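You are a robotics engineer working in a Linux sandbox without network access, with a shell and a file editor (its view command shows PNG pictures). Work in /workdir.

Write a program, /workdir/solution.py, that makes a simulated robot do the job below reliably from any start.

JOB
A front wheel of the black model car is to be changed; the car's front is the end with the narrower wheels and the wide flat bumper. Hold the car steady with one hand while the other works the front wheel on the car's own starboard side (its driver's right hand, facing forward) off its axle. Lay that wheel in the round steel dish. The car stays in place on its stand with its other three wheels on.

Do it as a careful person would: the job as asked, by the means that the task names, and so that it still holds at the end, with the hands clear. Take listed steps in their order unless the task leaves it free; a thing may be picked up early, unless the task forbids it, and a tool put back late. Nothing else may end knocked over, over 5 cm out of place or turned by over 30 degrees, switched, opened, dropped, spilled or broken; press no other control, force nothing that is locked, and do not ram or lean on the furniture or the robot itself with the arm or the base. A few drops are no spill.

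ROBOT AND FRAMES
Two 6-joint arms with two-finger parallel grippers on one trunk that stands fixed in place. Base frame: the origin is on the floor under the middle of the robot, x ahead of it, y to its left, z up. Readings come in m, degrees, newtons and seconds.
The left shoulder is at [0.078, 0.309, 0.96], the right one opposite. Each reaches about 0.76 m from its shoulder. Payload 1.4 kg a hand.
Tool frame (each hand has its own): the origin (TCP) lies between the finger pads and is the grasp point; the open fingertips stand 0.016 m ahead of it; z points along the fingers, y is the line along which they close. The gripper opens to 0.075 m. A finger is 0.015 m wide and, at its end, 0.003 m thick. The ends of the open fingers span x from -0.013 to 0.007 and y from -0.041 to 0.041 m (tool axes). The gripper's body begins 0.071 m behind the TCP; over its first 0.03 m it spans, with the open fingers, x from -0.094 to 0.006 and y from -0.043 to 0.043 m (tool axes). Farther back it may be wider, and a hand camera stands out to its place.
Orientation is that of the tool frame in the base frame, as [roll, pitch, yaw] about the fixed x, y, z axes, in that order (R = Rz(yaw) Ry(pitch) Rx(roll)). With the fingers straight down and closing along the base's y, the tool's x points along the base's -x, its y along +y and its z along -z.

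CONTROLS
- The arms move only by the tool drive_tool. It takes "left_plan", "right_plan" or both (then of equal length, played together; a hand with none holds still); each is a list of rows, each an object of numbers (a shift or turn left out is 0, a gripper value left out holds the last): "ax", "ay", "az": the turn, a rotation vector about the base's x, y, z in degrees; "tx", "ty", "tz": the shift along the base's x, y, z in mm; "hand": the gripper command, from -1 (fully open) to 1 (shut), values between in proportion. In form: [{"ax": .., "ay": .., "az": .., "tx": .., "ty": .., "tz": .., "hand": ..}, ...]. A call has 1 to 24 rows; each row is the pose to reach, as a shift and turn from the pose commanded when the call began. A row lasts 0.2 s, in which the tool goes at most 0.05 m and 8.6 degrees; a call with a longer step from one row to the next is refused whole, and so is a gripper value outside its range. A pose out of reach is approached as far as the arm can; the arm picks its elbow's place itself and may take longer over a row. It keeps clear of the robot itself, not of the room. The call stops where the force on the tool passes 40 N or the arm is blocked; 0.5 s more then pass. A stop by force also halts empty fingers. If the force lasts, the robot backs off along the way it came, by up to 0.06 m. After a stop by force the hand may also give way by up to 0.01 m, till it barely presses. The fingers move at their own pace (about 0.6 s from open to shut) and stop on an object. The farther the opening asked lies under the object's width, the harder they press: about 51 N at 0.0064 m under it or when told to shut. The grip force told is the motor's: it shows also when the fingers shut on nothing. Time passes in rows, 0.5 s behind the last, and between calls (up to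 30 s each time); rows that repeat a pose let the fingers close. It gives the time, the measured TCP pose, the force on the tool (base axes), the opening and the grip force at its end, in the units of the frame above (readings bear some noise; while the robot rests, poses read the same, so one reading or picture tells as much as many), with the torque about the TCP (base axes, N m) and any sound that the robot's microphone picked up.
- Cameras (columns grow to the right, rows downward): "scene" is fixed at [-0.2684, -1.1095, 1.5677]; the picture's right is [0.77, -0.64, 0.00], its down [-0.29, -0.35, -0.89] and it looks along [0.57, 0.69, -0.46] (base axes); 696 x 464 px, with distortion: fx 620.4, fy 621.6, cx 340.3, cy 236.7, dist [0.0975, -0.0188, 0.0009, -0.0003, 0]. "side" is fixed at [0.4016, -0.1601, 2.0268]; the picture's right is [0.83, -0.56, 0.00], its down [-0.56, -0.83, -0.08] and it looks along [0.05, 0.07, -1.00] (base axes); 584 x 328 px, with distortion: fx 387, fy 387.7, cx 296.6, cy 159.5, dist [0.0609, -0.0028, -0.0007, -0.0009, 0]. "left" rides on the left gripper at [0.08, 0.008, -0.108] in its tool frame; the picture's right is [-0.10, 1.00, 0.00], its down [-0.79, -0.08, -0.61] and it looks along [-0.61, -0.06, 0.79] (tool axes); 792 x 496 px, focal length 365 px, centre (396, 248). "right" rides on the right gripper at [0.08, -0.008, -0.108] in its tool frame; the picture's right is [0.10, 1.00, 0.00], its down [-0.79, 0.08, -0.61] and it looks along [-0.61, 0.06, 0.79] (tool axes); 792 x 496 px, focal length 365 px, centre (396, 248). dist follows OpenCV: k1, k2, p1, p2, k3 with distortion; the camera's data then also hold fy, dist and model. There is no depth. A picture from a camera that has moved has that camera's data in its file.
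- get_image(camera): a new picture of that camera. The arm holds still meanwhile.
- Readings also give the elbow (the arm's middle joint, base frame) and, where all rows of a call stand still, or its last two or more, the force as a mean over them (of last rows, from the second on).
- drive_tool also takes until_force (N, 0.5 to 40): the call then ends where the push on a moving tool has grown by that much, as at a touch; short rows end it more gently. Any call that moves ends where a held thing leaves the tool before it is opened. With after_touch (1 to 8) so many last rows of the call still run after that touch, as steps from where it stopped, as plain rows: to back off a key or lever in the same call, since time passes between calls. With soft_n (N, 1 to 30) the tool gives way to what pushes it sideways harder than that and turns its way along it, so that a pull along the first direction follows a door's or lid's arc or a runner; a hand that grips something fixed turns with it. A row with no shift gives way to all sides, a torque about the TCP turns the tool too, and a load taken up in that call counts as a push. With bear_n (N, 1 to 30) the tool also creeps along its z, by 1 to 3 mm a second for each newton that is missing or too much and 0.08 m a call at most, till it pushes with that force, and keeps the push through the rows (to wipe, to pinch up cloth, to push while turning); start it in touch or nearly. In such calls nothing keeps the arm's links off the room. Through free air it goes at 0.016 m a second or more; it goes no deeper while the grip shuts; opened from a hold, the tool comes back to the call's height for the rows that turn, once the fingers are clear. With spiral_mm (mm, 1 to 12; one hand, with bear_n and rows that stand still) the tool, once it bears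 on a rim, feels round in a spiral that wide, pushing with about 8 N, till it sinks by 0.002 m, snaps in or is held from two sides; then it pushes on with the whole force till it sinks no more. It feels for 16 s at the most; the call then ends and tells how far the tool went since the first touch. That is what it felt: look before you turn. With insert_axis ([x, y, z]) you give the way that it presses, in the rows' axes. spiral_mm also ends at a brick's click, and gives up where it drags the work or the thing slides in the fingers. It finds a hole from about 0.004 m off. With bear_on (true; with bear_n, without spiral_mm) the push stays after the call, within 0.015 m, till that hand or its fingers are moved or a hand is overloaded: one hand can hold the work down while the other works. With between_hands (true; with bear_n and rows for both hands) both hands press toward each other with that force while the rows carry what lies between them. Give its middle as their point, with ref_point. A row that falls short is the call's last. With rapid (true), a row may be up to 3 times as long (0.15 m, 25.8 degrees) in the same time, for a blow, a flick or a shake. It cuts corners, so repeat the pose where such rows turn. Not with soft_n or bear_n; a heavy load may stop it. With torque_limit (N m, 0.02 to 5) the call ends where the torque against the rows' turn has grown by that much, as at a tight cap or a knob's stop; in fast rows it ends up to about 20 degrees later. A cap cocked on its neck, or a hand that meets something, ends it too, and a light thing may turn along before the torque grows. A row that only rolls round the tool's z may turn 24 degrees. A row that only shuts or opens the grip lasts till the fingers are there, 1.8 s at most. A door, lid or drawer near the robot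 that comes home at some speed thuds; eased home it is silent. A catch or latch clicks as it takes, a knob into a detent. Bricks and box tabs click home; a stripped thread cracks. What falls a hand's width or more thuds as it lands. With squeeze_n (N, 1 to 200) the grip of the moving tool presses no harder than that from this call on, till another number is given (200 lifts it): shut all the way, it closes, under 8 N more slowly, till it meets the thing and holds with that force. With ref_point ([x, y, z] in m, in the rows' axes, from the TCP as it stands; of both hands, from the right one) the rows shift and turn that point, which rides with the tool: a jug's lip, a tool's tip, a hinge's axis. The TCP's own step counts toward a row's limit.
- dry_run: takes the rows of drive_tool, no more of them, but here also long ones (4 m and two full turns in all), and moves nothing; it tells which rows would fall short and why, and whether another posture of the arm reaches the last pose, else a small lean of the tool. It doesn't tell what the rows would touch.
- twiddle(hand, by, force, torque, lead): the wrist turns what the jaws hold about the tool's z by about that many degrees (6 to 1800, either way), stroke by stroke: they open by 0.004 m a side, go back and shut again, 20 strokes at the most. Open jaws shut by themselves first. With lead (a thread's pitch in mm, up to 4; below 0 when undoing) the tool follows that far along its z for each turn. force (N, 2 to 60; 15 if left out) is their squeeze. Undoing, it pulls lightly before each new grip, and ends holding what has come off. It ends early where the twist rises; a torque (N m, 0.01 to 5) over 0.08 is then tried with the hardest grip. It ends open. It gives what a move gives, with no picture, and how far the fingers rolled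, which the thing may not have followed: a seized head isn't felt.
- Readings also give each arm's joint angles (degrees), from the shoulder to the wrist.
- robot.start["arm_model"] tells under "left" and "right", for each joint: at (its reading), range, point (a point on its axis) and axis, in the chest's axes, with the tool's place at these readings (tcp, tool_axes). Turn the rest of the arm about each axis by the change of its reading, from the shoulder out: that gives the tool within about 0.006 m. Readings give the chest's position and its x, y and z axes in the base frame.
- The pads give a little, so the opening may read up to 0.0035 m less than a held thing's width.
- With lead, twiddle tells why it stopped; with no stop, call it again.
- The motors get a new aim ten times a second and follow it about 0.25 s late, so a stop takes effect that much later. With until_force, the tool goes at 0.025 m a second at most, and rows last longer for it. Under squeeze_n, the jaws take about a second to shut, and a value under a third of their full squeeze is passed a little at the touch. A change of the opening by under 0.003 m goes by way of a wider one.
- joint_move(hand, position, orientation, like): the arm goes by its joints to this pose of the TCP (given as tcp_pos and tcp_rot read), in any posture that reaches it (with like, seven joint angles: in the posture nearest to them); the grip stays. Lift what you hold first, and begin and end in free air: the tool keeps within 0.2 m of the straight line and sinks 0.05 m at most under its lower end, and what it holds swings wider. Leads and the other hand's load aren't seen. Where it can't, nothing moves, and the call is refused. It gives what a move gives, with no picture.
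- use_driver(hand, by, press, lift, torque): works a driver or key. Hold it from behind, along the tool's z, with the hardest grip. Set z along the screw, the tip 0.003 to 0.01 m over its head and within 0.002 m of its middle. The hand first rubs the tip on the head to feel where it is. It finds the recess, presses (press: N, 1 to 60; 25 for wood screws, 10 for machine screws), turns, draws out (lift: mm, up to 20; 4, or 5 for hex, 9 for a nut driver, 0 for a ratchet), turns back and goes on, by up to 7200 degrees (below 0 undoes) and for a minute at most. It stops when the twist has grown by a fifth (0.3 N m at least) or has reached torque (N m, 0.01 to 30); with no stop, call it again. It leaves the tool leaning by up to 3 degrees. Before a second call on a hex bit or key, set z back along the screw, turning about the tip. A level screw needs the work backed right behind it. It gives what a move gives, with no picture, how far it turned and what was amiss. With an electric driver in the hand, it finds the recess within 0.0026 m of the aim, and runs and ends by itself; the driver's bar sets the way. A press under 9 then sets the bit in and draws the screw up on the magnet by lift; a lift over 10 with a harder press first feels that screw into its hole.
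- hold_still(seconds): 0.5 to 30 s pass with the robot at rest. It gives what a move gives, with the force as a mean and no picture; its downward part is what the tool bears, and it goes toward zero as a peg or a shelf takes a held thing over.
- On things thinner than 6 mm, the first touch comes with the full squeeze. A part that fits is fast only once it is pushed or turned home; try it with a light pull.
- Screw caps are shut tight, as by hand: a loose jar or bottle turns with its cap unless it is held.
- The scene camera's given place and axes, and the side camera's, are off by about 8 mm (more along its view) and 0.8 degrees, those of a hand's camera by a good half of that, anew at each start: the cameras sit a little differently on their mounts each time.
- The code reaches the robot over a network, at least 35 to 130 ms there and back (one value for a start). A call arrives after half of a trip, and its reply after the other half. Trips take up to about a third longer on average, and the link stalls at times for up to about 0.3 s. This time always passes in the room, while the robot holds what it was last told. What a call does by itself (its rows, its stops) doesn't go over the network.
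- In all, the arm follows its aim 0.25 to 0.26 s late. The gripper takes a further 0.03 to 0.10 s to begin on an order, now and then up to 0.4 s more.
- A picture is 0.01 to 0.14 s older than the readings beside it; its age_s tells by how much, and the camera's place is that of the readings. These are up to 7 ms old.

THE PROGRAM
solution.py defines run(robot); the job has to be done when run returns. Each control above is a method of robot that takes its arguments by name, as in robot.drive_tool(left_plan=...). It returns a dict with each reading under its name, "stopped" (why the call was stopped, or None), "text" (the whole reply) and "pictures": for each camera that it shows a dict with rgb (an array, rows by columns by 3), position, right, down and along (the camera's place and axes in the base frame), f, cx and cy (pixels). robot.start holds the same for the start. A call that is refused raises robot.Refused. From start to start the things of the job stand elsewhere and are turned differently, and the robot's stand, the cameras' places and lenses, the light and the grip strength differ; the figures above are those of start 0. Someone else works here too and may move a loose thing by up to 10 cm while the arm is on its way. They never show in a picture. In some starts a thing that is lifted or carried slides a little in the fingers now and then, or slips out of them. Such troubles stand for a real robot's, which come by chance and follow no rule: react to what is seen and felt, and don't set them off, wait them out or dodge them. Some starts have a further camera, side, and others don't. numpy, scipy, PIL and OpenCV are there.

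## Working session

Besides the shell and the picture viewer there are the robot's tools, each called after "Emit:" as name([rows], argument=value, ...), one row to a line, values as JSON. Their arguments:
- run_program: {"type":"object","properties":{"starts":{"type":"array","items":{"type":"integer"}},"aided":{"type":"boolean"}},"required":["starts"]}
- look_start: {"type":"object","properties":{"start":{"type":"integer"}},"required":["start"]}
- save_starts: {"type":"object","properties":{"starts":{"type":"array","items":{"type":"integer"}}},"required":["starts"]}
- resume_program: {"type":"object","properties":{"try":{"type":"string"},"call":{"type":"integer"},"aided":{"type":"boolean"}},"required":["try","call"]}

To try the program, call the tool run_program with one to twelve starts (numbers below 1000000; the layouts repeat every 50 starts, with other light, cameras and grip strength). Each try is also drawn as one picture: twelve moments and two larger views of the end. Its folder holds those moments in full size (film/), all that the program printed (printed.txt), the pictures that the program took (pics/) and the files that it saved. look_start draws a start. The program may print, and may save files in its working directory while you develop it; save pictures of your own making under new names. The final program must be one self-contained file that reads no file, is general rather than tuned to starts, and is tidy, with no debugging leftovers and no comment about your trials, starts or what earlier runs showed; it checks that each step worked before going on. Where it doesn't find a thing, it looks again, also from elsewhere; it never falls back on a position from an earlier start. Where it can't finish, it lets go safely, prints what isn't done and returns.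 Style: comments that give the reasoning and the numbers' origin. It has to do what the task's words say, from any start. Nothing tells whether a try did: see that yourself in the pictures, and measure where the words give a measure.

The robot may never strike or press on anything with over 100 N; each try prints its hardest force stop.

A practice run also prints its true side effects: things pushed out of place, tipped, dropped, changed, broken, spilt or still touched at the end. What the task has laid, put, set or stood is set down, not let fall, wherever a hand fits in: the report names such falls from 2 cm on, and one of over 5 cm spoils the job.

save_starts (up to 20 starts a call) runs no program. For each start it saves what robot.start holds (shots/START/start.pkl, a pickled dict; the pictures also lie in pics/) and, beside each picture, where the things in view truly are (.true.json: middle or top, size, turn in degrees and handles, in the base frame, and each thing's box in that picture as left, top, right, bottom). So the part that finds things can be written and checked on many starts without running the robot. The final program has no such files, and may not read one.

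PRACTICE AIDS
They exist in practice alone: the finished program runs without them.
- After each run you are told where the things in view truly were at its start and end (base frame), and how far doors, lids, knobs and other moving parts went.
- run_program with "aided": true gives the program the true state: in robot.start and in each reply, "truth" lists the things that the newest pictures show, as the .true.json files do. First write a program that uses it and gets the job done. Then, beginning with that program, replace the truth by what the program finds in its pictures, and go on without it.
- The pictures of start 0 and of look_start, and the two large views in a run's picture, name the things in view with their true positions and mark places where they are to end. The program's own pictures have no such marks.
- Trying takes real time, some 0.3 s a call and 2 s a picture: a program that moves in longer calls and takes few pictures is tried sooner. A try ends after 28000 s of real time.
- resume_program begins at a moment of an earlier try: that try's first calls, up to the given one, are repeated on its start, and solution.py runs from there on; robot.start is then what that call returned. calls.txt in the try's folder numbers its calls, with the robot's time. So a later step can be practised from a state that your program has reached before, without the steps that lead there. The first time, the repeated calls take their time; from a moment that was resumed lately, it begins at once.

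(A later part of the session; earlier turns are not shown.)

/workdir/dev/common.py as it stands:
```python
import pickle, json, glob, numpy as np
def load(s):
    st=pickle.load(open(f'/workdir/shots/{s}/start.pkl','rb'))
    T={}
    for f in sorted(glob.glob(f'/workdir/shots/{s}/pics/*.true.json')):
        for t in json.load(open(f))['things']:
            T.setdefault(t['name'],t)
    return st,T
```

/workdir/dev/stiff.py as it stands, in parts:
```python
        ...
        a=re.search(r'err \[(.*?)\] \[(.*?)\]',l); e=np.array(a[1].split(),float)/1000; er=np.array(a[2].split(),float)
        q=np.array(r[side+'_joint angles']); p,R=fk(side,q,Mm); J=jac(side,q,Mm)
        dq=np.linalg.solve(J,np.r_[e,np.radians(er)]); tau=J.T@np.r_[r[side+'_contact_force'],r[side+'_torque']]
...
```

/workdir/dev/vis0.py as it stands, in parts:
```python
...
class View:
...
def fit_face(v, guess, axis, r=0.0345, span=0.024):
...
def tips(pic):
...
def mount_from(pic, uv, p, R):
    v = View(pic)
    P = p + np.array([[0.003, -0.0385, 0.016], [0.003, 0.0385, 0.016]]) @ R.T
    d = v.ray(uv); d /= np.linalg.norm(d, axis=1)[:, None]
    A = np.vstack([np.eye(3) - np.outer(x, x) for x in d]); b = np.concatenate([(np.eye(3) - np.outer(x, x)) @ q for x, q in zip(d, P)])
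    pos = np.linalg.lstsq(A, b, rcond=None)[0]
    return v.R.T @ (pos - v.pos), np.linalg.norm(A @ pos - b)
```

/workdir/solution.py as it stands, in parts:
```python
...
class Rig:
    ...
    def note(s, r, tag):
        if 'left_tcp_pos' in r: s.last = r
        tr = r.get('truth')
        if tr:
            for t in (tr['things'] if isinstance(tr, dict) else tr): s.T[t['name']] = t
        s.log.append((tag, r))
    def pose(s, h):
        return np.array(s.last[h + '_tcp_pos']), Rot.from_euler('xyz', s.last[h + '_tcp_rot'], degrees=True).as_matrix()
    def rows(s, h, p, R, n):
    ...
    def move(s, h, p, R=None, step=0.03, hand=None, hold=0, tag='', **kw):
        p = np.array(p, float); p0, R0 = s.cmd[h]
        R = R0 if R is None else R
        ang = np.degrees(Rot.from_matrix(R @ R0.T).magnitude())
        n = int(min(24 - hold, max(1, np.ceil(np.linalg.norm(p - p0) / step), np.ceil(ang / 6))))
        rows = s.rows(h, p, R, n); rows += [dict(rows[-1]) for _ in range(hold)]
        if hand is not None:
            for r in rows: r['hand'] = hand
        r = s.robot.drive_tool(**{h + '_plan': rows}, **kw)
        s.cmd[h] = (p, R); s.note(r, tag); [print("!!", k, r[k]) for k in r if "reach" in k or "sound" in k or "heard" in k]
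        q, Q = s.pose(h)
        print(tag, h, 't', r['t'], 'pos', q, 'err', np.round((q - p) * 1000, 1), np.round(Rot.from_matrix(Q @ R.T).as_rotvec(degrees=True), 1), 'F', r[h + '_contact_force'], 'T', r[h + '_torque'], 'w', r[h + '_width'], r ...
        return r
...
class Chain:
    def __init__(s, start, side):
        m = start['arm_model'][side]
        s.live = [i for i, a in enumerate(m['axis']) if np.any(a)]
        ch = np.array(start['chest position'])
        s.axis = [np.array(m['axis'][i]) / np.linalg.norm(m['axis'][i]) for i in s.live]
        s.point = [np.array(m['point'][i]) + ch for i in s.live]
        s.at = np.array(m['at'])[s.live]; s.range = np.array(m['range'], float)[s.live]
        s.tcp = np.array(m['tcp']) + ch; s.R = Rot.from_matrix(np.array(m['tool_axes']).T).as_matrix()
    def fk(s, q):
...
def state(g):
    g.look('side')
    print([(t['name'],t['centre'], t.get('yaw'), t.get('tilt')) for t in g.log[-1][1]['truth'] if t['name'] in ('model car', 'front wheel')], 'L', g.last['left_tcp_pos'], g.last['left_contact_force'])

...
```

View /workdir/pics/m1.png

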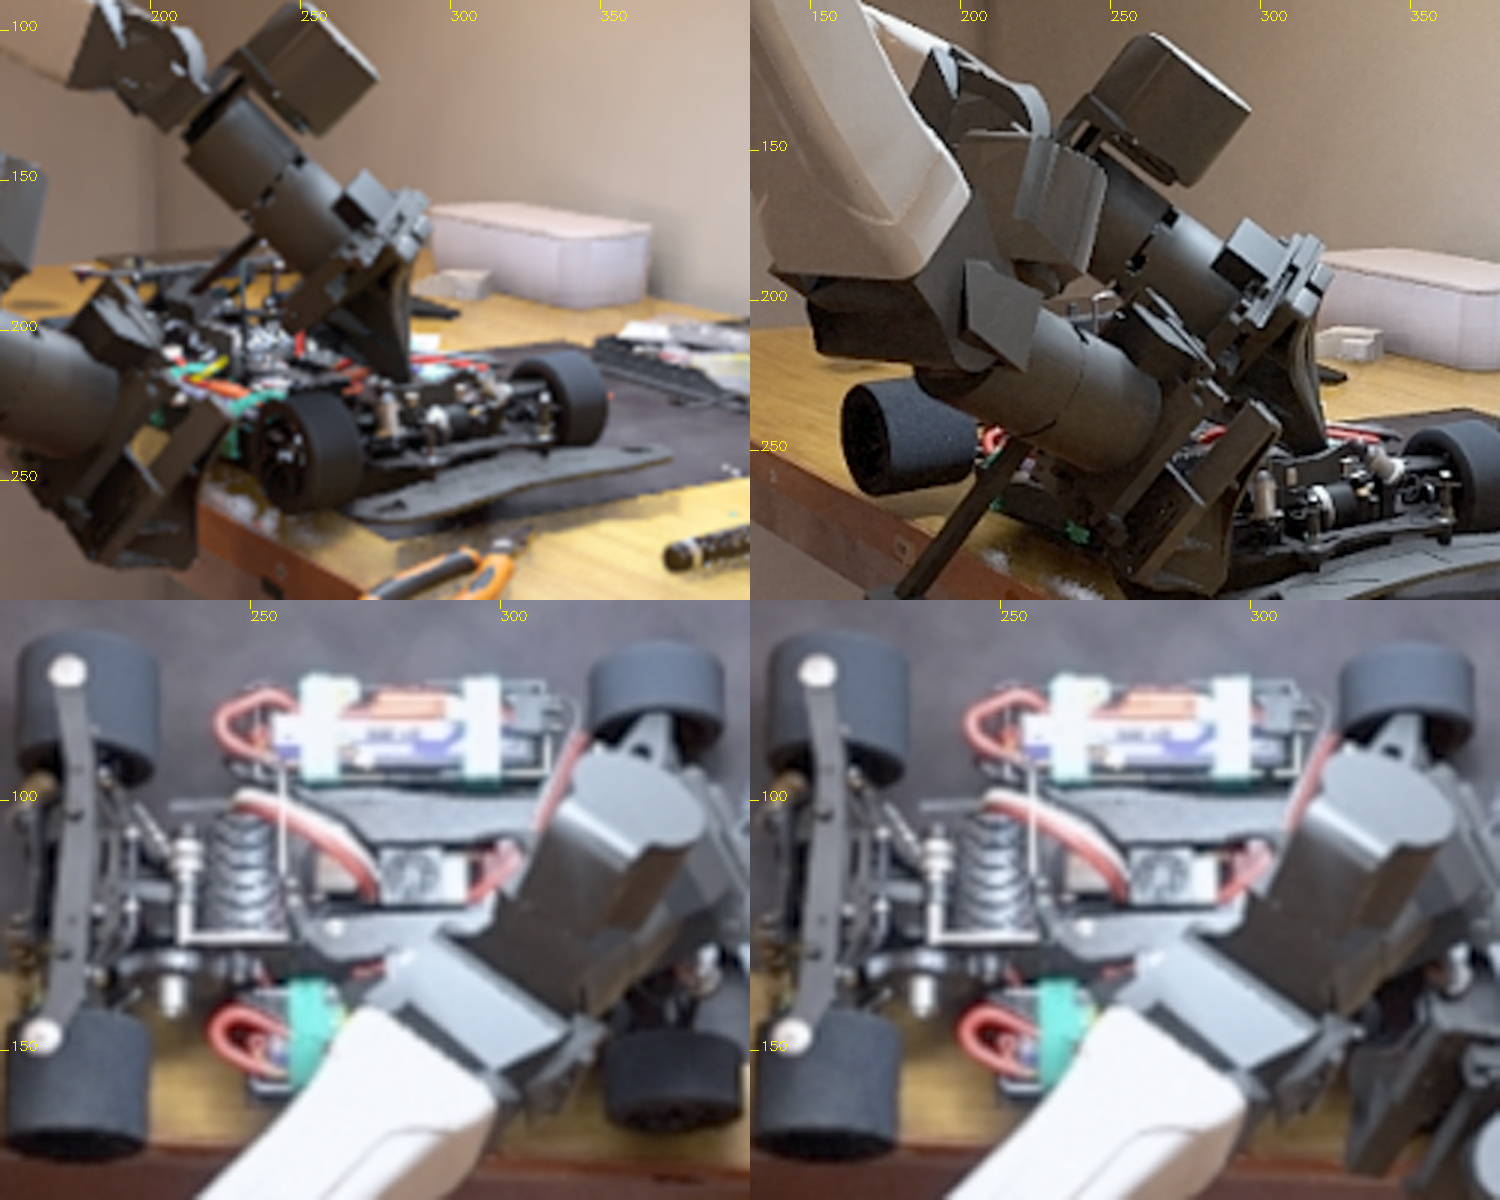

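```bash
cd /workdir; cat > dev/r1.py <<'E'
import pickle
import cv2
import numpy as np
from scipy import ndimage as ndi
from scipy.optimize import least_squares, minimize
from scipy.spatial.transform import Rotation as Rot

UP = np.array([0.0, 0.0, 1.0])
TIP = np.array([0.0, 0.0, 0.016])
STIFFNESS = np.array([80.0, 80.0, 80.0, 10.0, 10.0, 10.0])

def turn(axis, degrees):
    return Rot.from_rotvec(np.asarray(axis, float) * degrees, degrees=True).as_matrix()

def rotvec(R):
    return Rot.from_matrix(R).as_rotvec(degrees=True)

def ori(pitch, yaw=0.0, roll=0.0):
    return turn(UP, yaw) @ turn([0, -1, 0], pitch) @ np.diag([-1.0, 1.0, -1.0]) @ turn(UP, roll)

def ramp(change, step=0.03, rows=1):
    n = max(rows, np.linalg.norm(change[:3]) / step, np.linalg.norm(change[3:]) / 7)
    n = int(min(22, np.ceil(n)))
    return [change * (i + 1) / n for i in range(n)]

class Arm:
    def __init__(self, rig, side):
        self.rig, self.side = rig, side
        model = rig.state['arm_model'][side]
        chest = np.array(rig.state['chest position'])
        self.live = [i for i, a in enumerate(model['axis']) if np.any(a)]
        self.axes = np.array(model['axis'], float)[self.live]
        self.axes /= np.linalg.norm(self.axes, axis=1)[:, None]
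        self.points = np.array(model['point'])[self.live] + chest
        self.zero = np.array(model['at'])[self.live]
        self.limits = np.array(model['range'], float)[self.live].T
        self.tool = np.array(model['tcp']) + chest, Rot.from_matrix(np.array(model['tool_axes']).T).as_matrix()
    @property
    def pos(self): return np.array(self.rig.state[self.side + '_tcp_pos'])
    @property
    def rot(self): return Rot.from_euler('xyz', self.rig.state[self.side + '_tcp_rot'], degrees=True).as_matrix()
    @property
    def joints(self): return np.array(self.rig.state[self.side + '_joint angles'])[self.live]
    @property
    def width(self): return self.rig.state[self.side + '_width']
    @property
    def force(self): return np.array(self.rig.state[self.side + '_contact_force'])
    def fk(self, q):
        R, t = np.eye(3), np.zeros(3)
        for point, Ri in zip(self.points, Rot.from_rotvec(self.axes * (q - self.zero)[:, None], degrees=True).as_matrix()):
            t, R = t + R @ (point - Ri @ point), R @ Ri
        return R @ self.tool[0] + t, R @ self.tool[1]
    def ik(self, p, R):
        def miss(q):
            a, A = self.fk(q)
            return np.r_[(a - p) * 1000, rotvec(A @ R.T) * 3]
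        r = least_squares(miss, np.array([0, 40, 80, 30, 90, 0.0]), bounds=self.limits)
        return r.x, np.linalg.norm(r.fun)
    def azimuth(self, p):
        d = p - self.points[0]
        return np.degrees(np.arctan2(d[1], d[0]))
    def lean(self, q, force):
        def tip(q):
            p, R = self.fk(q); return p + R @ TIP
        torque = np.array([(tip(q + d) - tip(q - d)) @ force for d in np.eye(6) * 0.5]) / np.radians(1)
        (p0, R0), (p1, R1) = self.fk(q), self.fk(q + np.degrees(torque / STIFFNESS))
        return np.r_[p1 - p0, rotvec(R1 @ R0.T)]
    def move(self, p, R=None, step=0.03, grip=None, **kw):
        change = np.r_[np.asarray(p) - self.pos, np.zeros(3) if R is None else rotvec(R @ self.rot.T)]
        return self.rig.drive({self: ramp(change, step)}, grip, **kw)
    def shift(self, change, step=0.03, **kw):
        return self.rig.drive({self: ramp(np.r_[change, 0, 0, 0][:6], step)}, **kw)
    def grip(self, value, **kw):
        return self.rig.drive({self: [np.zeros(6)] * 3}, value, **kw)
    def settle(self, p, R, tol=0.0015, tries=4):
        self.move(p, R, 0.015)
        for _ in range(tries):
            if np.linalg.norm(p - self.pos) < tol: break
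            self.shift(0.7 * (p - self.pos))
        print('settled', self.side, np.round((self.pos - p) * 1000, 1), np.round(rotvec(self.rot @ R.T), 1))

class Rig:
    def __init__(self, robot):
        self.robot, self.state = robot, robot.start
        self.left, self.right = Arm(self, 'left'), Arm(self, 'right')
        self.log = []; self.T = {}; self.note(robot.start)
    def note(self, r):
        for t in r.get('truth') or []:
            if t['name'] == 'front wheel' and abs(t['yaw'] - 94) < 30 and t['tilt'] > 80: continue
            self.T[t['name']] = t
    def drive(self, plans, grip=None, **kw):
        for arm, changes in plans.items():
            rows = [dict(zip(('tx', 'ty', 'tz', 'ax', 'ay', 'az'), map(float, np.r_[c[:3] * 1000, c[3:]]))) for c in changes]
            kw[arm.side + '_plan'] = rows if grip is None else [dict(r, hand=grip) for r in rows]
        r = self.state = self.robot.drive_tool(**kw)
        short = [k for k in r if 'reach' in k]
        if short or r['stopped'] or 'heard' in r: print('!!', r['t'], [r[k] for k in short], r['stopped'], r.get('heard'))
        return not short and not r['stopped']
    def look(self, cam, tag=''):
        r = self.robot.get_image(camera=cam); self.note(r)
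        if tag: self.log.append(dict(tag=tag, cam=cam, pic=r['pictures'][cam], state={k: v for k, v in self.state.items() if k not in ('pictures', 'text', 'truth')}, truth=dict(self.T)))
        return r['pictures'][cam]
    def report(self, tag):
        self.look('scene'); T = self.T
        print(tag, self.state['t'], 'car', T['model car']['centre'], T['model car']['yaw'], T['model car']['tilt'], 'w', T['front wheel']['centre'], 'Ltip', self.left.pos + self.left.rot @ TIP, self.left.force, 'R', self.right.pos, self.right.force)
    def save(self):
        pickle.dump(self.log, open('log.pkl', 'wb'))
E
cat dev/r1.py dev/vis0.py - > solution.py <<'E'
def run(robot):
    np.set_printoptions(precision=4, suppress=True)
    g = Rig(robot); L, Rr = g.left, g.right
    w = np.array(g.T['front wheel']['centre'])
    RC = turn(UP, 3.6); a = RC[:, 0]
    L.move([0.36, 0.17, 1.08], ori(55)); Rr.move([0.36, -0.17, 1.08], ori(55))
    m = {}
    for arm in (L, Rr):
        pic = g.look(arm.side, 'cal'); m[arm], e = mount_from(pic, tips(pic), arm.pos, arm.rot); print('mount', m[arm], e)
    L.move([0.36, 0.15, 1.10], ori(28, -10)); g.look('left', 'survey')
    Rr.move([0.36, -0.22, 1.10], ori(28, 0)); g.look('right', 'survey')
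    R = turn(a, 20) @ ori(72, 3.6)
    face = w - a * 0.0175
    Rr.move(face - a * 0.09 + UP * 0.1, R); Rr.settle(face - a * 0.07, R, 0.004)
    face, sc = fit_face(View(g.look('right', 'wheel'), m[Rr]), face, a); print('FACE', (face - (w - a * 0.0175)) * 1000, sc)
    spot = w + RC @ [0.105, 0.030, 0.016]
    for pitch in range(20, 60, 2):
        RL = ori(pitch, L.azimuth(spot), 55)
        q, e = L.ik(spot - RL @ TIP + UP * 0.03, RL)
        if e < 0.5 and q[2] > 45: break
    print('pitch', pitch, q)
    tcp = spot - RL @ TIP
    L.move(tcp - RL[:, 2] * 0.05 + UP * 0.07, RL, grip=1); g.look('left', 'hover1')
    L.settle(tcp + UP * 0.03, RL, 0.003); g.look('left', 'hover2')
    L.move(tcp, RL, 0.006); g.look('left', 'hover3')
    q = L.joints; now = np.zeros(6); g.report('touch')
    for F in ([0, 0, -6], [0, 0, -12], [2, 0, -18]):
        new = L.lean(q, RC @ F); print('lean', new); L.shift(new - now, 0.012); now = new; g.report(str(F))
    g.look('left', 'pressed')
    for back in (0.03, 0.008, -0.012):
        Rr.settle(face - a * back, R)
        face, sc = fit_face(View(g.look('right', 'wheel'), m[Rr]), face, a, span=0.008)
        print('FACE', back, (face - (w - a * 0.0175)) * 1000, sc)
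    Rr.grip(1); g.look('right', 'gripped'); g.report('grip')
    for i in range(8):
        new = L.lean(q, RC @ [min(8, 4 + 2 * i), 0, -18])
        g.drive({L: ramp(new - now, rows=3), Rr: ramp(np.r_[-a * 0.006, 0, 0, 0], rows=3)}); now = new
        g.report('pull')
    g.look('right', 'pulled'); g.look('left', 'pulled')
    g.save()
E
```

```text
(no output)
```

Emit:
run_program(starts=[25,41], aided=true)

```text
start 25: the program ran to its end; ended at 44 s after 55 calls; force stops 0; side effects: car is still touched; wheel front right is still touched; picture: runs/011_start25/film.png
truly, at the start (base frame, m): model car middle [0.534, 0.119, 0.936], turned -90.0 degrees; steel parts dish middle [0.474, -0.369, 0.871], turned 14.0 degrees; pack A connector middle [0.443, 0.134, 0.907], turned to -0.0 degrees (shut 0.0, open 40.0); right rear battery strap middle [0.443, 0.183, 0.896], turned -90.0 degrees; right battery plug middle [0.444, 0.11, 0.907], turned 4.0 degrees; battery pack middle [0.438, 0.148, 0.9], turned -86.0 degrees; red battery lead middle [0.444, 0.079, 0.908]; right front battery strap middle [0.449, 0.09, 0.895], turned -90.0 degrees; rear wheel middle [0.412, 0.294, 0.901], turned -86.0 degrees; black battery lead middle [0.45, 0.079, 0.909]; pinion gear middle [0.473, 0.218, 0.91], turned to -0.0 degrees (shut 0.0, open 360.0); spur gear middle [0.468, 0.251, 0.906], turned to 0.0 degrees (shut 0.0, open 360.0); front wheel middle [0.428, 0.003, 0.896], turned -86.0 degrees; pliers middle [0.446, -0.127, 0.857], turned -153.0 degrees; car power switch middle [0.49, 0.087, 0.915], slid to 0.0 (shut 0.0, open 0.004); body clip middle [0.481, -0.046, 0.914], turned -65.0 degrees
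truly, at the end (base frame, m): model car middle [0.536, 0.119, 0.936], turned -89.0 degrees; right front axle middle [0.425, 0.002, 0.896], turned to -0.9 degrees (shut 0.0, open 360.0); steel parts dish middle [0.474, -0.369, 0.871], turned 14.0 degrees; front wheel middle [0.386, 0.0, 0.891], turned -86.0 degrees; right steering knuckle middle [0.437, 0.002, 0.896], turned to -0.2 degrees (shut -14.0, open 14.0); car power switch middle [0.492, 0.086, 0.915], slid to 0.0 (shut 0.0, open 0.004); black battery lead middle [0.452, 0.078, 0.909]; red battery lead middle [0.446, 0.078, 0.907]; cooling fan middle [0.524, 0.135, 0.916], turned to 0.0 degrees (shut 0.0, open 360.0); right front battery strap middle [0.451, 0.089, 0.895], turned -89.0 degrees; body clip middle [0.577, -0.036, 0.914], turned -144.0 degrees; car stand middle [0.523, 0.118, 0.863], turned -90.0 degrees; right body post middle [0.489, -0.045, 0.909], turned to 0.0 degrees (shut -90.0, open 90.0); right battery plug middle [0.446, 0.109, 0.907], turned 4.0 degrees; left body post middle [0.58, -0.041, 0.909], turned to 0.0 degrees (shut -90.0, open 90.0); red battery lead middle [0.618, 0.101, 0.908]
truly, parts that move: pack A connector turns from 0 (shut) to 40 (open) degrees: -0 at the start, -0 to -0 on the way, -0 at the end; pinion gear turns from 0 (shut) to 360 (open) degrees: -0 at the start, -0 to -0 on the way, -0 at the end; spur gear turns from 0 (shut) to 360 (open) degrees: 0 at the start, 0 to 0 on the way, 0 at the end; car power switch slides from 0 (shut) to 4 (open) mm: 0 at the start, 0 to 0 on the way, 0 at the end; cooling fan turns from 0 (shut) to 360 (open) degrees: 0 at the start, 0 to 0 on the way, 0 at the end; pliers handle turns from 0 (shut) to 32 (open) degrees: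 0 at the start, 0 to 0 on the way, 0 at the end; right body post turns from -90 (shut) to 90 (open) degrees: -0 at the start, -0 to -0 on the way, 0 at the end; right front axle turns from 0 (shut) to 360 (open) degrees: -0 at the start, -0.9 to 0.1 on the way, -0.9 at the end
6] -90.0 0 w [0.428, 0.003, 0.896] Ltip [0.5307 0.0384 0.9165] [-0.1  1.3  4. ] R [ 0.3397 -0.0025  0.8935] [-0.6  0.5  1.7]
lean [-0.0174  0.0068 -0.0309  2.335   6.0388  0.0216]
[0, 0, -6] 21.9 car [0.534, 0.119, 0.936] -90.0 0 w [0.428, 0.003, 0.896] Ltip [0.5302 0.0385 0.9148] [-2.4  2.3  7.7] R [ 0.3397 -0.0026  0.8934] [-0.6  0.9  0.1]
lean [-0.0366  0.0147 -0.059   4.6771 12.0843  0.1958]
[0, 0, -12] 23.2 car [0.534, 0.119, 0.936] -90.0 0 w [0.428, 0.003, 0.896] Ltip [0.5296 0.0386 0.9131] [-1.   0.6 13.9] R [ 0.3397 -0.0026  0.8933] [-0.5  0.8  1.2]
lean [-0.0445  0.0234 -0.0822  6.5596 15.3732  0.6866]
[2, 0, -18] 24.5 car [0.534, 0.119, 0.936] -90.0 0 w [0.428, 0.003, 0.896] Ltip [0.5299 0.0401 0.9115] [-6.1  2.5 18.2] R [ 0.3398 -0.0027  0.8933] [-0.2  1.   2. ]
settled right [-0.   0.1 -1.1] [-0.5 -0.  -0. ]
FACE 0.03 [-2.8416  4.4269 18.5478] 0.6294274926185608
settled right [ 0.1 -0.1 -0.5] [ 0.1  0.2 -0.1]
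FACE 0.008 [-2.5508  4.9224 17.5123] 0.6126095056533813
settled right [0.1 0.  0.9] [-0.1 -0.3 -0.1]
FACE -0.012 [-2.6796  4.8162 16.7493] 0.5297924876213074
grip 32.4 car [0.535, 0.119, 0.936] -90.0 0 w [0.429, 0.003, 0.896] Ltip [0.5304 0.04   0.9115] [-3.8  2.1 18. ] R [0.4201 0.0075 0.9141] [-1.5 -2.6  0.2]
pull 33.9 car [0.535, 0.119, 0.936] -90.0 0 w [0.429, 0.003, 0.896] Ltip [0.5317 0.0404 0.9119] [-3.2  0.  20.3] R [0.4185 0.0089 0.9142] [2.6 1.1 2.1]
pull 35.2 car [0.535, 0.119, 0.936] -90.0 0 w [0.429, 0.003, 0.896] Ltip [0.5322 0.0408 0.9121] [-8.8  2.2 18.7] R [0.418  0.0092 0.9147] [ 9.1  3.9 -1.1]
!! 36.5 [] None pop
pull 36.5 car [0.535, 0.119, 0.936] -90.0 0 w [0.415, 0.002, 0.892] Ltip [0.533  0.0415 0.9122] [-10.2   1.8  17.8] R [0.4044 0.008  0.9095] [ 3.7  3.2 -0.3]
pull 37.9 car [0.535, 0.119, 0.936] -90.0 0 w [0.41, 0.002, 0.89] Ltip [0.5333 0.0415 0.9124] [-10.6   1.6  18.8] R [0.3997 0.0081 0.9084] [ 2.   2.8 -0.1]
pull 39.2 car [0.536, 0.119, 0.936] -90.0 0 w [0.404, 0.001, 0.889] Ltip [0.5337 0.0415 0.9125] [-9.   0.1 17.8] R [0.394  0.0076 0.9076] [2.4 2.4 0.5]
pull 40.5 car [0.536, 0.119, 0.936] -90.0 0 w [0.397, 0.0, 0.889] Ltip [0.5341 0.0414 0.9125] [-9.1  1.3 18.4] R [0.3869 0.0062 0.9072] [ 3.3  1.5 -0.1]
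pull 41.9 car [0.536, 0.119, 0.936] -90.0 0 w [0.391, -0.001, 0.889] Ltip [0.5343 0.0414 0.9125] [-9.7  1.8 17.2] R [0.3809 0.0061 0.9067] [1.2 1.7 0.1]
pull 43.2 car [0.536, 0.119, 0.936] -90.0 0 w [0.387, 0.0, 0.891] Ltip [0.5344 0.0412 0.9123] [-10.    1.6  17.2] R [0.3758 0.0064 0.9087] [3.2 2.1 0.7]

start 41: the program ran to its end; ended at 50 s after 59 calls; force stops 0; side effects: car is still touched; wheel front right is still touched; picture: runs/011_start41/film.png
truly, at the start (base frame, m): model car middle [0.634, 0.019, 0.936], turned -90.0 degrees; right front axle middle [0.522, -0.098, 0.896], turned to -0.0 degrees (shut 0.0, open 360.0); steel parts dish middle [0.655, -0.466, 0.871], turned 108.0 degrees; front wheel middle [0.528, -0.097, 0.896], turned -86.0 degrees; right steering knuckle middle [0.534, -0.097, 0.896], turned to 0.0 degrees (shut -14.0, open 14.0); pliers middle [0.546, -0.227, 0.857], turned -153.0 degrees; body clip middle [0.581, -0.146, 0.914], turned -65.0 degrees; red battery lead middle [0.544, -0.021, 0.908]; right rear axle middle [0.508, 0.194, 0.901], turned to -0.0 degrees (shut 0.0, open 360.0); rear wheel middle [0.512, 0.194, 0.901], turned -86.0 degrees; black battery lead middle [0.55, -0.021, 0.909]; right body post middle [0.585, -0.145, 0.909], turned to -0.0 degrees (shut -90.0, open 90.0); pliers handle middle [0.539, -0.258, 0.858], turned to 0.0 degrees (shut 0.0, open 32.0); right front battery strap middle [0.549, -0.01, 0.895], turned -90.0 degrees; right battery plug middle [0.544, 0.01, 0.907], turned 3.0 degrees; right rear battery strap middle [0.543, 0.083, 0.896], turned -90.0 degrees
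truly, at the end (base frame, m): model car middle [0.628, 0.018, 0.936], turned -94.0 degrees; right front axle middle [0.508, -0.093, 0.896], turned to -1.9 degrees (shut 0.0, open 360.0); steel parts dish middle [0.655, -0.466, 0.871], turned 108.0 degrees; front wheel middle [0.481, -0.102, 0.886], turned -85.0 degrees; right steering knuckle middle [0.52, -0.092, 0.896], turned to 5.8 degrees (shut -14.0, open 14.0); car power switch middle [0.581, -0.012, 0.915], slid to 0.0 (shut 0.0, open 0.004); black battery lead middle [0.542, -0.017, 0.909]; red battery lead middle [0.536, -0.017, 0.908]; right front battery strap middle [0.541, -0.006, 0.895], turned -94.0 degrees; car stand middle [0.621, 0.019, 0.863], turned -90.0 degrees; body clip middle [0.658, -0.141, 0.914], turned -148.0 degrees; right battery plug middle [0.538, 0.014, 0.907], turned 0.0 degrees; right body post middle [0.569, -0.143, 0.909], turned to -0.0 degrees (shut -90.0, open 90.0); left body post middle [0.659, -0.145, 0.909], turned to 0.0 degrees (shut -90.0, open 90.0); red battery lead middle [0.708, -0.007, 0.908]; left front battery strap middle [0.705, -0.002, 0.895], turned -94.0 degrees
truly, parts that move: right front axle turns from 0 (shut) to 360 (open) degrees: -0 at the start, -2 to -0 on the way, -1.9 at the end; right steering knuckle turns from -14 (shut) to 14 (open) degrees: 0 at the start, 0 to 5.9 on the way, 5.8 at the end; right rear axle turns from 0 (shut) to 360 (open) degrees: -0 at the start, -0 to -0 on the way, -0 at the end; right body post turns from -90 (shut) to 90 (open) degrees: -0 at the start, -0 to -0 on the way, -0 at the end; pliers handle turns from 0 (shut) to 32 (open) degrees: 0 at the start, 0 to 0 on the way, 0 at the end; spur gear turns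 from 0 (shut) to 360 (open) degrees: 0 at the start, 0 to 0 on the way, 0 at the end; pinion gear turns from 0 (shut) to 360 (open) degrees: -0 at the start, -0 to -0 on the way, -0 at the end; pack A connector turns from 0 (shut) to 40 (open) degrees: -0 at the start, -0 to -0 on the way, -0 at the end
0.936] -90.0 0 w [0.528, -0.097, 0.896] Ltip [ 0.6244 -0.0562  0.9031] [-7.6  4.6  4.3] R [ 0.4401 -0.1021  0.8949] [-0.3  0.4  1.9]
lean [-0.0582  0.0345 -0.1175 10.7714 19.4453  0.2453]
!! 28.1 [] stopped in row 6 (left hand): the arm was blocked (hand on something outside); the commanded pose is now the measured one None
[0, 0, -12] 28.1 car [0.634, 0.019, 0.936] -90.0 0 w [0.528, -0.097, 0.896] Ltip [ 0.6309 -0.0594  0.9101] [ 2.6 -1.9  1.1] R [ 0.44   -0.1019  0.8949] [-0.5  0.  -0.5]
lean [-0.0846  0.0604 -0.1606 15.8255 27.1752  1.56  ]
[2, 0, -18] 29.9 car [0.634, 0.019, 0.936] -90.0 0 w [0.528, -0.097, 0.896] Ltip [ 0.6216 -0.0496  0.9042] [ 7.7 -6.7  4.5] R [ 0.44   -0.1019  0.8949] [ 0.4 -0.1  1.2]
settled right [ 0.4 -0.1 -0.8] [-0.1  0.2 -0.3]
FACE 0.03 [ 6.8294 -0.0643 -2.847 ] 0.5402036309242249
settled right [0.4 1.4 0. ] [ 0.4 -0.2  0.2]
FACE 0.008 [ 6.4262 -0.986  -2.1887] 0.5226277112960815
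settled right [-0.  -0.2 -0.4] [-0.1 -0.3 -0. ]
FACE -0.012 [ 7.426  -0.7933 -2.1794] 0.5024069547653198
grip 38.3 car [0.634, 0.02, 0.936] -90.0 0 w [0.528, -0.096, 0.896] Ltip [ 0.6217 -0.0488  0.9038] [ 6.4 -5.1  4. ] R [ 0.5287 -0.0981  0.893 ] [-3.  -0.4  2.7]
pull 39.8 car [0.634, 0.02, 0.936] -90.0 0 w [0.528, -0.096, 0.896] Ltip [ 0.6223 -0.0483  0.9035] [-9.3  4.1  3.1] R [ 0.5282 -0.0974  0.8936] [ 4.   1.7 -0.4]
pull 41.1 car [0.633, 0.02, 0.936] -91.0 0 w [0.526, -0.096, 0.896] Ltip [ 0.6228 -0.0483  0.904 ] [-6.5  1.1  3.1] R [ 0.526  -0.0959  0.8936] [ 9.3  4.  -0.6]
pull 42.5 car [0.631, 0.019, 0.936] -92.0 0 w [0.521, -0.094, 0.896] Ltip [ 0.6272 -0.0493  0.9042] [-10.2   1.2   1.6] R [ 0.5207 -0.0945  0.8937] [ 9.7  3.9 -0.3]
pull 43.8 car [0.628, 0.017, 0.936] -94.0 0 w [0.514, -0.092, 0.896] Ltip [ 0.6269 -0.0506  0.9041] [-7.6  0.6  2.5] R [ 0.5143 -0.0929  0.8936] [13.   6.3  0.3]
!! 45.2 [] None pop
pull 45.2 car [0.628, 0.017, 0.936] -94.0 0 w [0.502, -0.098, 0.892] Ltip [ 0.6273 -0.0505  0.904 ] [-7.1  0.9  3. ] R [ 0.5019 -0.0982  0.8892] [2.7 0.  0.5]
pull 46.5 car [0.628, 0.018, 0.936] -94.0 0 w [0.494, -0.101, 0.888] Ltip [ 0.6274 -0.0505  0.904 ] [-7.8 -1.   2.6] R [ 0.4946 -0.1009  0.8849] [ 3.7  1.5 -0.7]
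pull 47.8 car [0.628, 0.018, 0.936] -94.0 0 w [0.487, -0.102, 0.888] Ltip [ 0.6273 -0.0503  0.9041] [-7.6  0.6  2.9] R [ 0.4879 -0.1018  0.8857] [3.5 0.5 0.3]
pull 49.2 car [0.628, 0.018, 0.936] -94.0 0 w [0.481, -0.102, 0.886] Ltip [ 0.6274 -0.0502  0.904 ] [-7.   0.1  3.8] R [ 0.4815 -0.1021  0.8836] [ 3.1  0.9 -1.4]
```

```bash
cd /workdir; head -12 runs/011_start41/printed.txt | cut -c1-220;  head -8 runs/011_start25/printed.txt | cut -c1-220; cat > dev/show.py <<'E'
import sys,pickle,cv2,numpy as np,glob
def logs(pat):
    for d in sorted(glob.glob('/workdir/runs/'+pat)):
        try: yield d.split('/')[-1], pickle.load(open(d+'/log.pkl','rb'))
        except FileNotFoundError: pass
def sheet(ims,out,cols,sc):
    T=[]
    for name,i in ims:
        t=cv2.resize(np.ascontiguousarray(i[...,::-1]),None,fx=sc,fy=sc,interpolation=cv2.INTER_AREA); cv2.putText(t,name,(4,14),0,0.45,(0,255,255),1); T.append(t)
    while len(T)%cols: T.append(np.zeros_like(T[0]))
    cv2.imwrite(out,np.vstack([np.hstack(T[k:k+cols]) for k in range(0,len(T),cols)]))
if __name__=='__main__':
    pat,cam,tags,cols,sc=sys.argv[1:6]
    sheet([(n+' '+e['tag'],np.asarray(e['pic']['rgb'])) for n,L in logs(pat) for e in L if e['cam'] in cam and e['tag'] in tags.split(',')],'/workdir/pics/m1.png',int(cols),float(sc))
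E
python dev/show.py '011*' left survey,hover1,hover2,pressed 4 0.5
```

```text
mount [-0.0026  0.0016  0.0129] 3.6368527332617014e-05
mount [-0.0001 -0.0004  0.0038] 9.275529700142394e-05
settled right [-0.6  1.  -0.4] [-0.2  0.1 -0.1]
FACE [ 8.7814 -1.5975 -2.4667] 0.6062318086624146
pitch 52 [ 36.0232  55.6548  45.6564  26.7361  92.962  -52.688 ]
settled left [-0.4 -0.6 -4.1] [ 0.1 -0.1 -0. ]
touch 23.6 car [0.634, 0.019, 0.936] -90.0 0 w [0.528, -0.097, 0.896] Ltip [ 0.6317 -0.0603  0.9223] [ 1.7 -0.9  2.1] R [ 0.4402 -0.1021  0.8949] [-0.2 -0.3  2.7]
lean [-0.026   0.015  -0.0624  5.3828  9.7168 -0.0091]
[0, 0, -6] 25.7 car [0.634, 0.019, 0.936] -90.0 0 w [0.528, -0.097, 0.896] Ltip [ 0.6244 -0.0562  0.9031] [-7.6  4.6  4.3] R [ 0.4401 -0.1021  0.8949] [-0.3  0.4  1.9]
lean [-0.0582  0.0345 -0.1175 10.7714 19.4453  0.2453]
!! 28.1 [] stopped in row 6 (left hand): the arm was blocked (hand on something outside); the commanded pose is now the measured one None
[0, 0, -12] 28.1 car [0.634, 0.019, 0.936] -90.0 0 w [0.528, -0.097, 0.896] Ltip [ 0.6309 -0.0594  0.9101] [ 2.6 -1.9  1.1] R [ 0.44   -0.1019  0.8949] [-0.5  0.  -0.5]
mount [0.0014 0.0063 0.0079] 0.00015742189490658903
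mount [-0.0013  0.0006  0.009 ] 9.379662229030489e-05
settled right [-1.   0.3 -1.8] [-0.2 -0.2 -0.1]
FACE [-6.2508  3.2537 17.2737] 0.6369450092315674
pitch 24 [ 33.1871  45.9233  48.0681  62.0679  91.717  -51.1301]
!! 16.0 ['row 11 (row 11: joint 4 at its end (1 is at the shoulder); short by 0.011 m and 4.0 degrees)'] None None
settled left [-0.7 -0.1  2.9] [-0.   0.  -0.2]
touch 20.0 car [0.534, 0.119, 0.936] -90.0 0 w [0.428, 0.003, 0.896] Ltip [0.5307 0.0384 0.9165] [-0.1  1.3  4. ] R [ 0.3397 -0.0025  0.8935] [-0.6  0.5  1.7]
```

View /workdir/pics/m1.png

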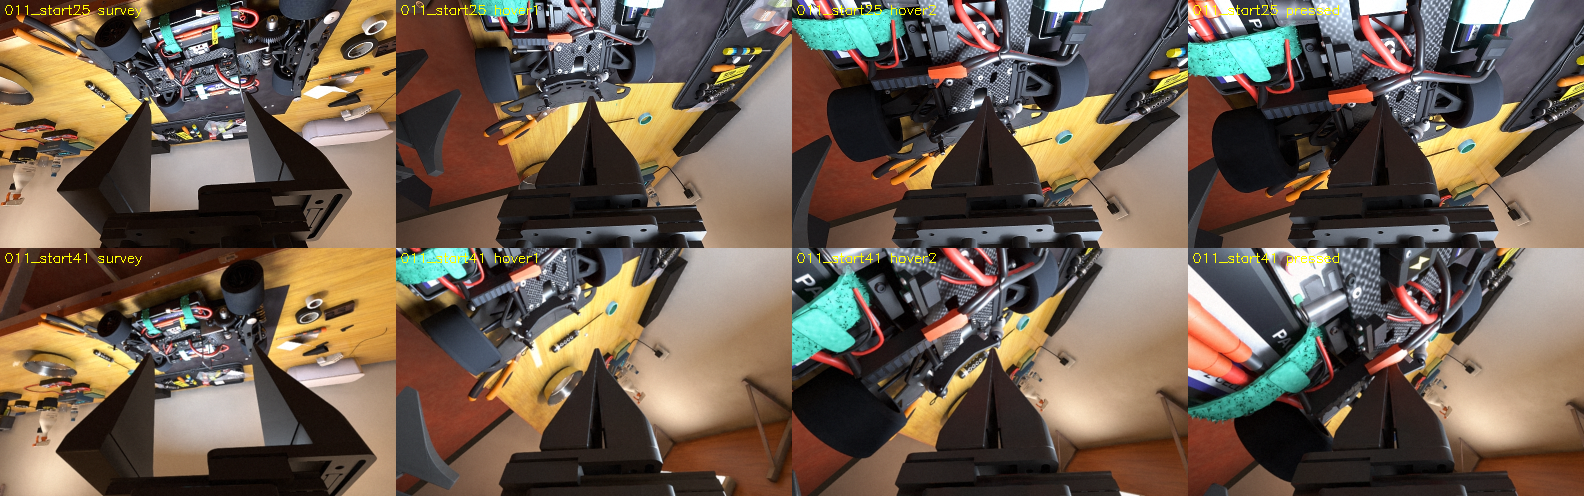

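```bash
cd /workdir/dev; cat > clear.py <<'E'
from kin import *
from scipy.spatial import cKDTree
import itertools
def box(x,y,z,d=0.008):
    g=[np.linspace(a,b,max(2,int((b-a)/d)+1)) for a,b in (x,y,z)]
    return np.stack(np.meshgrid(*g),-1).reshape(-1,3)
def seg(a,b,r,n=12): 
    P=np.linspace(a,b,n); return np.c_[P,np.full(n,r)]
def Z(P): return np.c_[P,np.zeros(len(P))]
def hand(side,w):
    S=[Z(box((-0.094,0.006),(-0.043,0.043),(-0.101,-0.071),0.012))]
    for t in np.linspace(0.3,1,7):
        for s in (-1,1):
            P=box((-0.013-0.075*t*t,0.005),(w/2,w/2+0.003+0.022*t),(0.016-0.087*t,)*2,0.012); P[:,1]*=s; S.append(Z(P))
    S.append(seg([-0.044,0,-0.11],[-0.044,0,-0.18],0.031))
    c=[0.083,0.008 if side=='left' else -0.008,-0.115]
    S.append(seg([-0.02,0,-0.13],c,0.007)); S.append(np.array([c+[0.018]]))
    return np.vstack(S)
def body(side,q,w):
    p,R,P=fk(side,q,pts=True); H=hand(side,w); H[:,:3]=p+H[:,:3]@R.T
    q0=q.copy(); q0[6]=0; p0,R0=fk(side,q0)
    c=p0+R0@[-0.044,0,-0.166]
    return np.vstack([H,seg(c-R0[:,0]*0.06,c-R0[:,0]*0.08,0.038,3),seg(P[3],P[4],0.04),seg(P[4],c-R0[:,2]*0.05,0.035,4)])
CAR=[((-0.005,0.055),(0.06,0.23),0.03),((0.15,0.21),(0.06,0.23),0.03),((0.08,0.125),(0.09,0.15),0.03),((0.02,0.17),(0.055,0.075),0.038),((0.09,0.15),(0.14,0.22),0.06),((0.06,0.15),(0.185,0.195),0.10),((-0.0175,0.0175),(-0.025,0.025),0.035),((0.05,0.15),(-0.01,0),0.036),((-0.03,0.23),(0.28,0.31),0.07)]
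RC=Rot.from_euler('z',3.6,degrees=True).as_matrix()
def carclear(B,w):
    P=(B[:,:3]-w)@RC; out=[]
    for x,y,z in CAR:
        d=np.maximum(0,np.maximum(np.array([x[0],y[0],-1])-P,P-np.array([x[1],y[1],z])))
        out.append((np.linalg.norm(d,axis=1)-B[:,3]).min())
    return np.array(out)
def dist(A,B):
    return (np.linalg.norm(A[:,None,:3]-B[None,:,:3],axis=2)-A[:,None,3]-B[None,:,3]).min()
Q0=[0,40,0,80,30,90,0]
def right(w,pitch,tw,yaw=0,back=-0.012):
    a=RC[:,0]; R=Rot.from_rotvec(a*tw,degrees=True).as_matrix()@ori(pitch,3.6+yaw)
    q,e,r=ik('right',w-a*(0.0175+back),R,Q0); return q,e+r
def left(w,roll,spot=(0.095,0.028,0.016),dy=0,elbow=35,pitch=None):
    s=w+RC@spot; az=np.degrees(np.arctan2(s[1]-0.3,s[0]-0.06))
    for p in (range(14,62,2) if pitch is None else [pitch]):
        R=ori(p,az+dy,roll); q,e,r=ik('left',s-R[:,2]*0.016+[0,0,0.03],R,Q0)
        if e+r<0.5 and q[3]>elbow: break
    return ik('left',s-R[:,2]*0.016,R,Q0)[0],p
if __name__=='__main__':
    np.set_printoptions(precision=0,suppress=True,linewidth=200)
    w=np.array([0.478,-0.047,0.896])
    print('blocked case',[round(1000*dist(body('left',left(w,45,pitch=47)[0],0),body('right',right(w,55,0,back=b)[0],0.075))) for b in (0.05,0.03,-0.01)])
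    print('ok case',1000*dist(body('left',left(w,35,pitch=50)[0],0),body('right',right(w,62,25)[0],0.075)))
    w=np.array([0.528,-0.097,0.896]); print('ok 41',1000*dist(body('left',left(w,55,pitch=52)[0],0),body('right',right(w,72,20)[0],0.075)))
    RS=[(72,20),(80,20),(72,35),(80,35),(88,20)]
    for xy in [(0.528,-0.097),(0.528,0.003),(0.428,-0.097),(0.428,0.003)]:
        w=np.r_[xy,0.896]; print(xy,[(r,right(w,*r)[0][4].round(),round(right(w,*r,back=0.05)[1])) for r in RS])
        BR=[body('right',right(w,*r)[0],0.075) for r in RS]
        for roll in (-110,-90,-70,55,70,80,90,110):
            q,p=left(w,roll); B=body('left',q,0)
            print('  roll',roll,'pitch',p,'car',carclear(B,w)*1000,'arm',np.array([dist(B,b) for b in BR])*1000)
E
python clear.py
```

```text
blocked case [27, 15, -7]
ok case 19.12699130157038
ok 41 13.738071125571597
(0.528, -0.097) [((72, 20), np.float64(-47.0), 0), ((80, 20), np.float64(-62.0), 0), ((72, 35), np.float64(-54.0), 0), ((80, 35), np.float64(-67.0), 0), ((88, 20), np.float64(-78.0), 0)]
  roll -110 pitch 40 car [  6.  55.  15.   0.   6.  25.  43.  33. 115.] arm [20. 36. 23. 36. 45.]
  roll -90 pitch 44 car [ 14.  54.  13.   0.   5.  15.  45.  31. 110.] arm [-6.  6.  1.  7. 19.]
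  roll -70 pitch 46 car [ 10.  56.  20.   0.   7.  21.  38.  30. 118.] arm [-13. -11.   2.   3.  -6.]
  roll 55 pitch 48 car [ 11.  64.  42.   3.  36.  15.  28.  21. 101.] arm [20. 28. 18. 24. 30.]
  roll 70 pitch 46 car [ 10.  64.  42.   1.  29.  10.  24.  22. 106.] arm [ 8. 17.  4. 12. 27.]
  roll 80 pitch 46 car [ 10.  65.  40.   0.  31.  14.  18.  21. 112.] arm [ 4.  7.  1.  5. 15.]
  roll 90 pitch 44 car [ 13.  66.  38.   1.  40.  25.  13.  20. 124.] arm [4. 5. 3. 5. 6.]
  roll 110 pitch 40 car [ 15.  67.  35.   2.  63.  56.  11.  19. 154.] arm [4. 4. 4. 2. 3.]
(0.528, 0.003) [((72, 20), np.float64(-38.0), 0), ((80, 20), np.float64(-53.0), 0), ((72, 35), np.float64(-46.0), 0), ((80, 35), np.float64(-58.0), 0), ((88, 20), np.float64(-68.0), 0)]
  roll -110 pitch 30 car [ 19.  56.  24.   0.  21.  38.  43.  30. 130.] arm [45. 48. 44. 46. 51.]
  roll -90 pitch 32 car [ 22.  54.  23.   0.  19.  28.  46.  27. 124.] arm [15. 31. 16. 30. 47.]
  roll -70 pitch 36 car [ 20.  55.  27.   0.  20.  31.  48.  26. 130.] arm [-6.  5. -6.  1. 17.]
  roll 55 pitch 38 car [ 21.  64.  48.  13.  50.  31.  33.  16. 118.] arm [33. 37. 32. 34. 40.]
  roll 70 pitch 36 car [ 20.  64.  49.  10.  45.  25.  34.  16. 124.] arm [24. 38. 25. 32. 40.]
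  roll 80 pitch 34 car [ 21.  64.  47.  10.  48.  33.  31.  17. 132.] arm [19. 30. 13. 26. 40.]
  roll 90 pitch 32 car [ 22.  64.  45.   9.  55.  45.  26.  15. 143.] arm [11. 22.  7. 17. 34.]
  roll 110 pitch 30 car [ 25.  66.  43.   8.  74.  70.  18.  15. 168.] arm [ 3.  8.  4.  6. 12.]
(0.428, -0.097) [((72, 20), np.float64(-52.0), 0), ((80, 20), np.float64(-71.0), 0), ((72, 35), np.float64(-62.0), 0), ((80, 35), np.float64(-77.0), 0), ((88, 20), np.float64(-88.0), 5)]
  roll -110 pitch 22 car [ 29.  49.  24.   0.  17.  28.  55.  28. 126.] arm [52. 66. 51. 65. 68.]
  roll -90 pitch 26 car [ 28.  49.  25.   0.  15.  27.  56.  27. 126.] arm [20. 36. 24. 36. 49.]
  roll -70 pitch 30 car [ 24.  51.  31.   1.  26.  39.  59.  27. 138.] arm [ 2. 13. 19. 23. 23.]
  roll 55 pitch 32 car [ 22.  60.  46.   9.  33.  16.  45.  20. 115.] arm [39. 51. 39. 46. 53.]
  roll 70 pitch 30 car [ 24.  60.  44.   7.  41.  27.  38.  19. 127.] arm [22. 37. 21. 34. 49.]
  roll 80 pitch 28 car [ 26.  61.  43.   7.  51.  40.  33.  18. 139.] arm [17. 30. 13. 24. 40.]
  roll 90 pitch 26 car [ 28.  61.  42.   8.  61.  54.  30.  17. 152.] arm [11. 21.  7. 14. 28.]
  roll 110 pitch 22 car [ 28.  63.  43.  10.  65.  86.  29.  18. 170.] arm [ 7. 11. 14. 16. 16.]
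(0.428, 0.003) [((72, 20), np.float64(-43.0), 0), ((80, 20), np.float64(-59.0), 0), ((72, 35), np.float64(-53.0), 0), ((80, 35), np.float64(-66.0), 0), ((88, 20), np.float64(-78.0), 0)]
  roll -110 pitch 14 car [ 32.  49.  32.   2.  30.  43.  58.  26. 141.] arm [68. 73. 66. 68. 75.]
  roll -90 pitch 14 car [ 36.  47.  34.   2.  30.  42.  59.  23. 140.] arm [49. 65. 48. 64. 80.]
  roll -70 pitch 18 car [ 32.  49.  36.   4.  37.  50.  60.  23. 149.] arm [19. 35. 23. 35. 51.]
  roll 55 pitch 20 car [ 32.  59.  53.  17.  52.  38.  54.  14. 138.] arm [60. 64. 57. 60. 67.]
  roll 70 pitch 18 car [ 32.  59.  51.  16.  57.  48.  50.  15. 146.] arm [49. 65. 47. 58. 68.]
  roll 80 pitch 16 car [ 34.  59.  50.  15.  64.  58.  45.  13. 156.] arm [38. 54. 37. 52. 68.]
  roll 90 pitch 14 car [ 35.  59.  50.  14.  72.  69.  42.  12. 167.] arm [29. 45. 30. 41. 59.]
  roll 110 pitch 14 car [ 34.  62.  48.  13.  77.  91.  35.  13. 190.] arm [16. 26. 11. 19. 35.]
```

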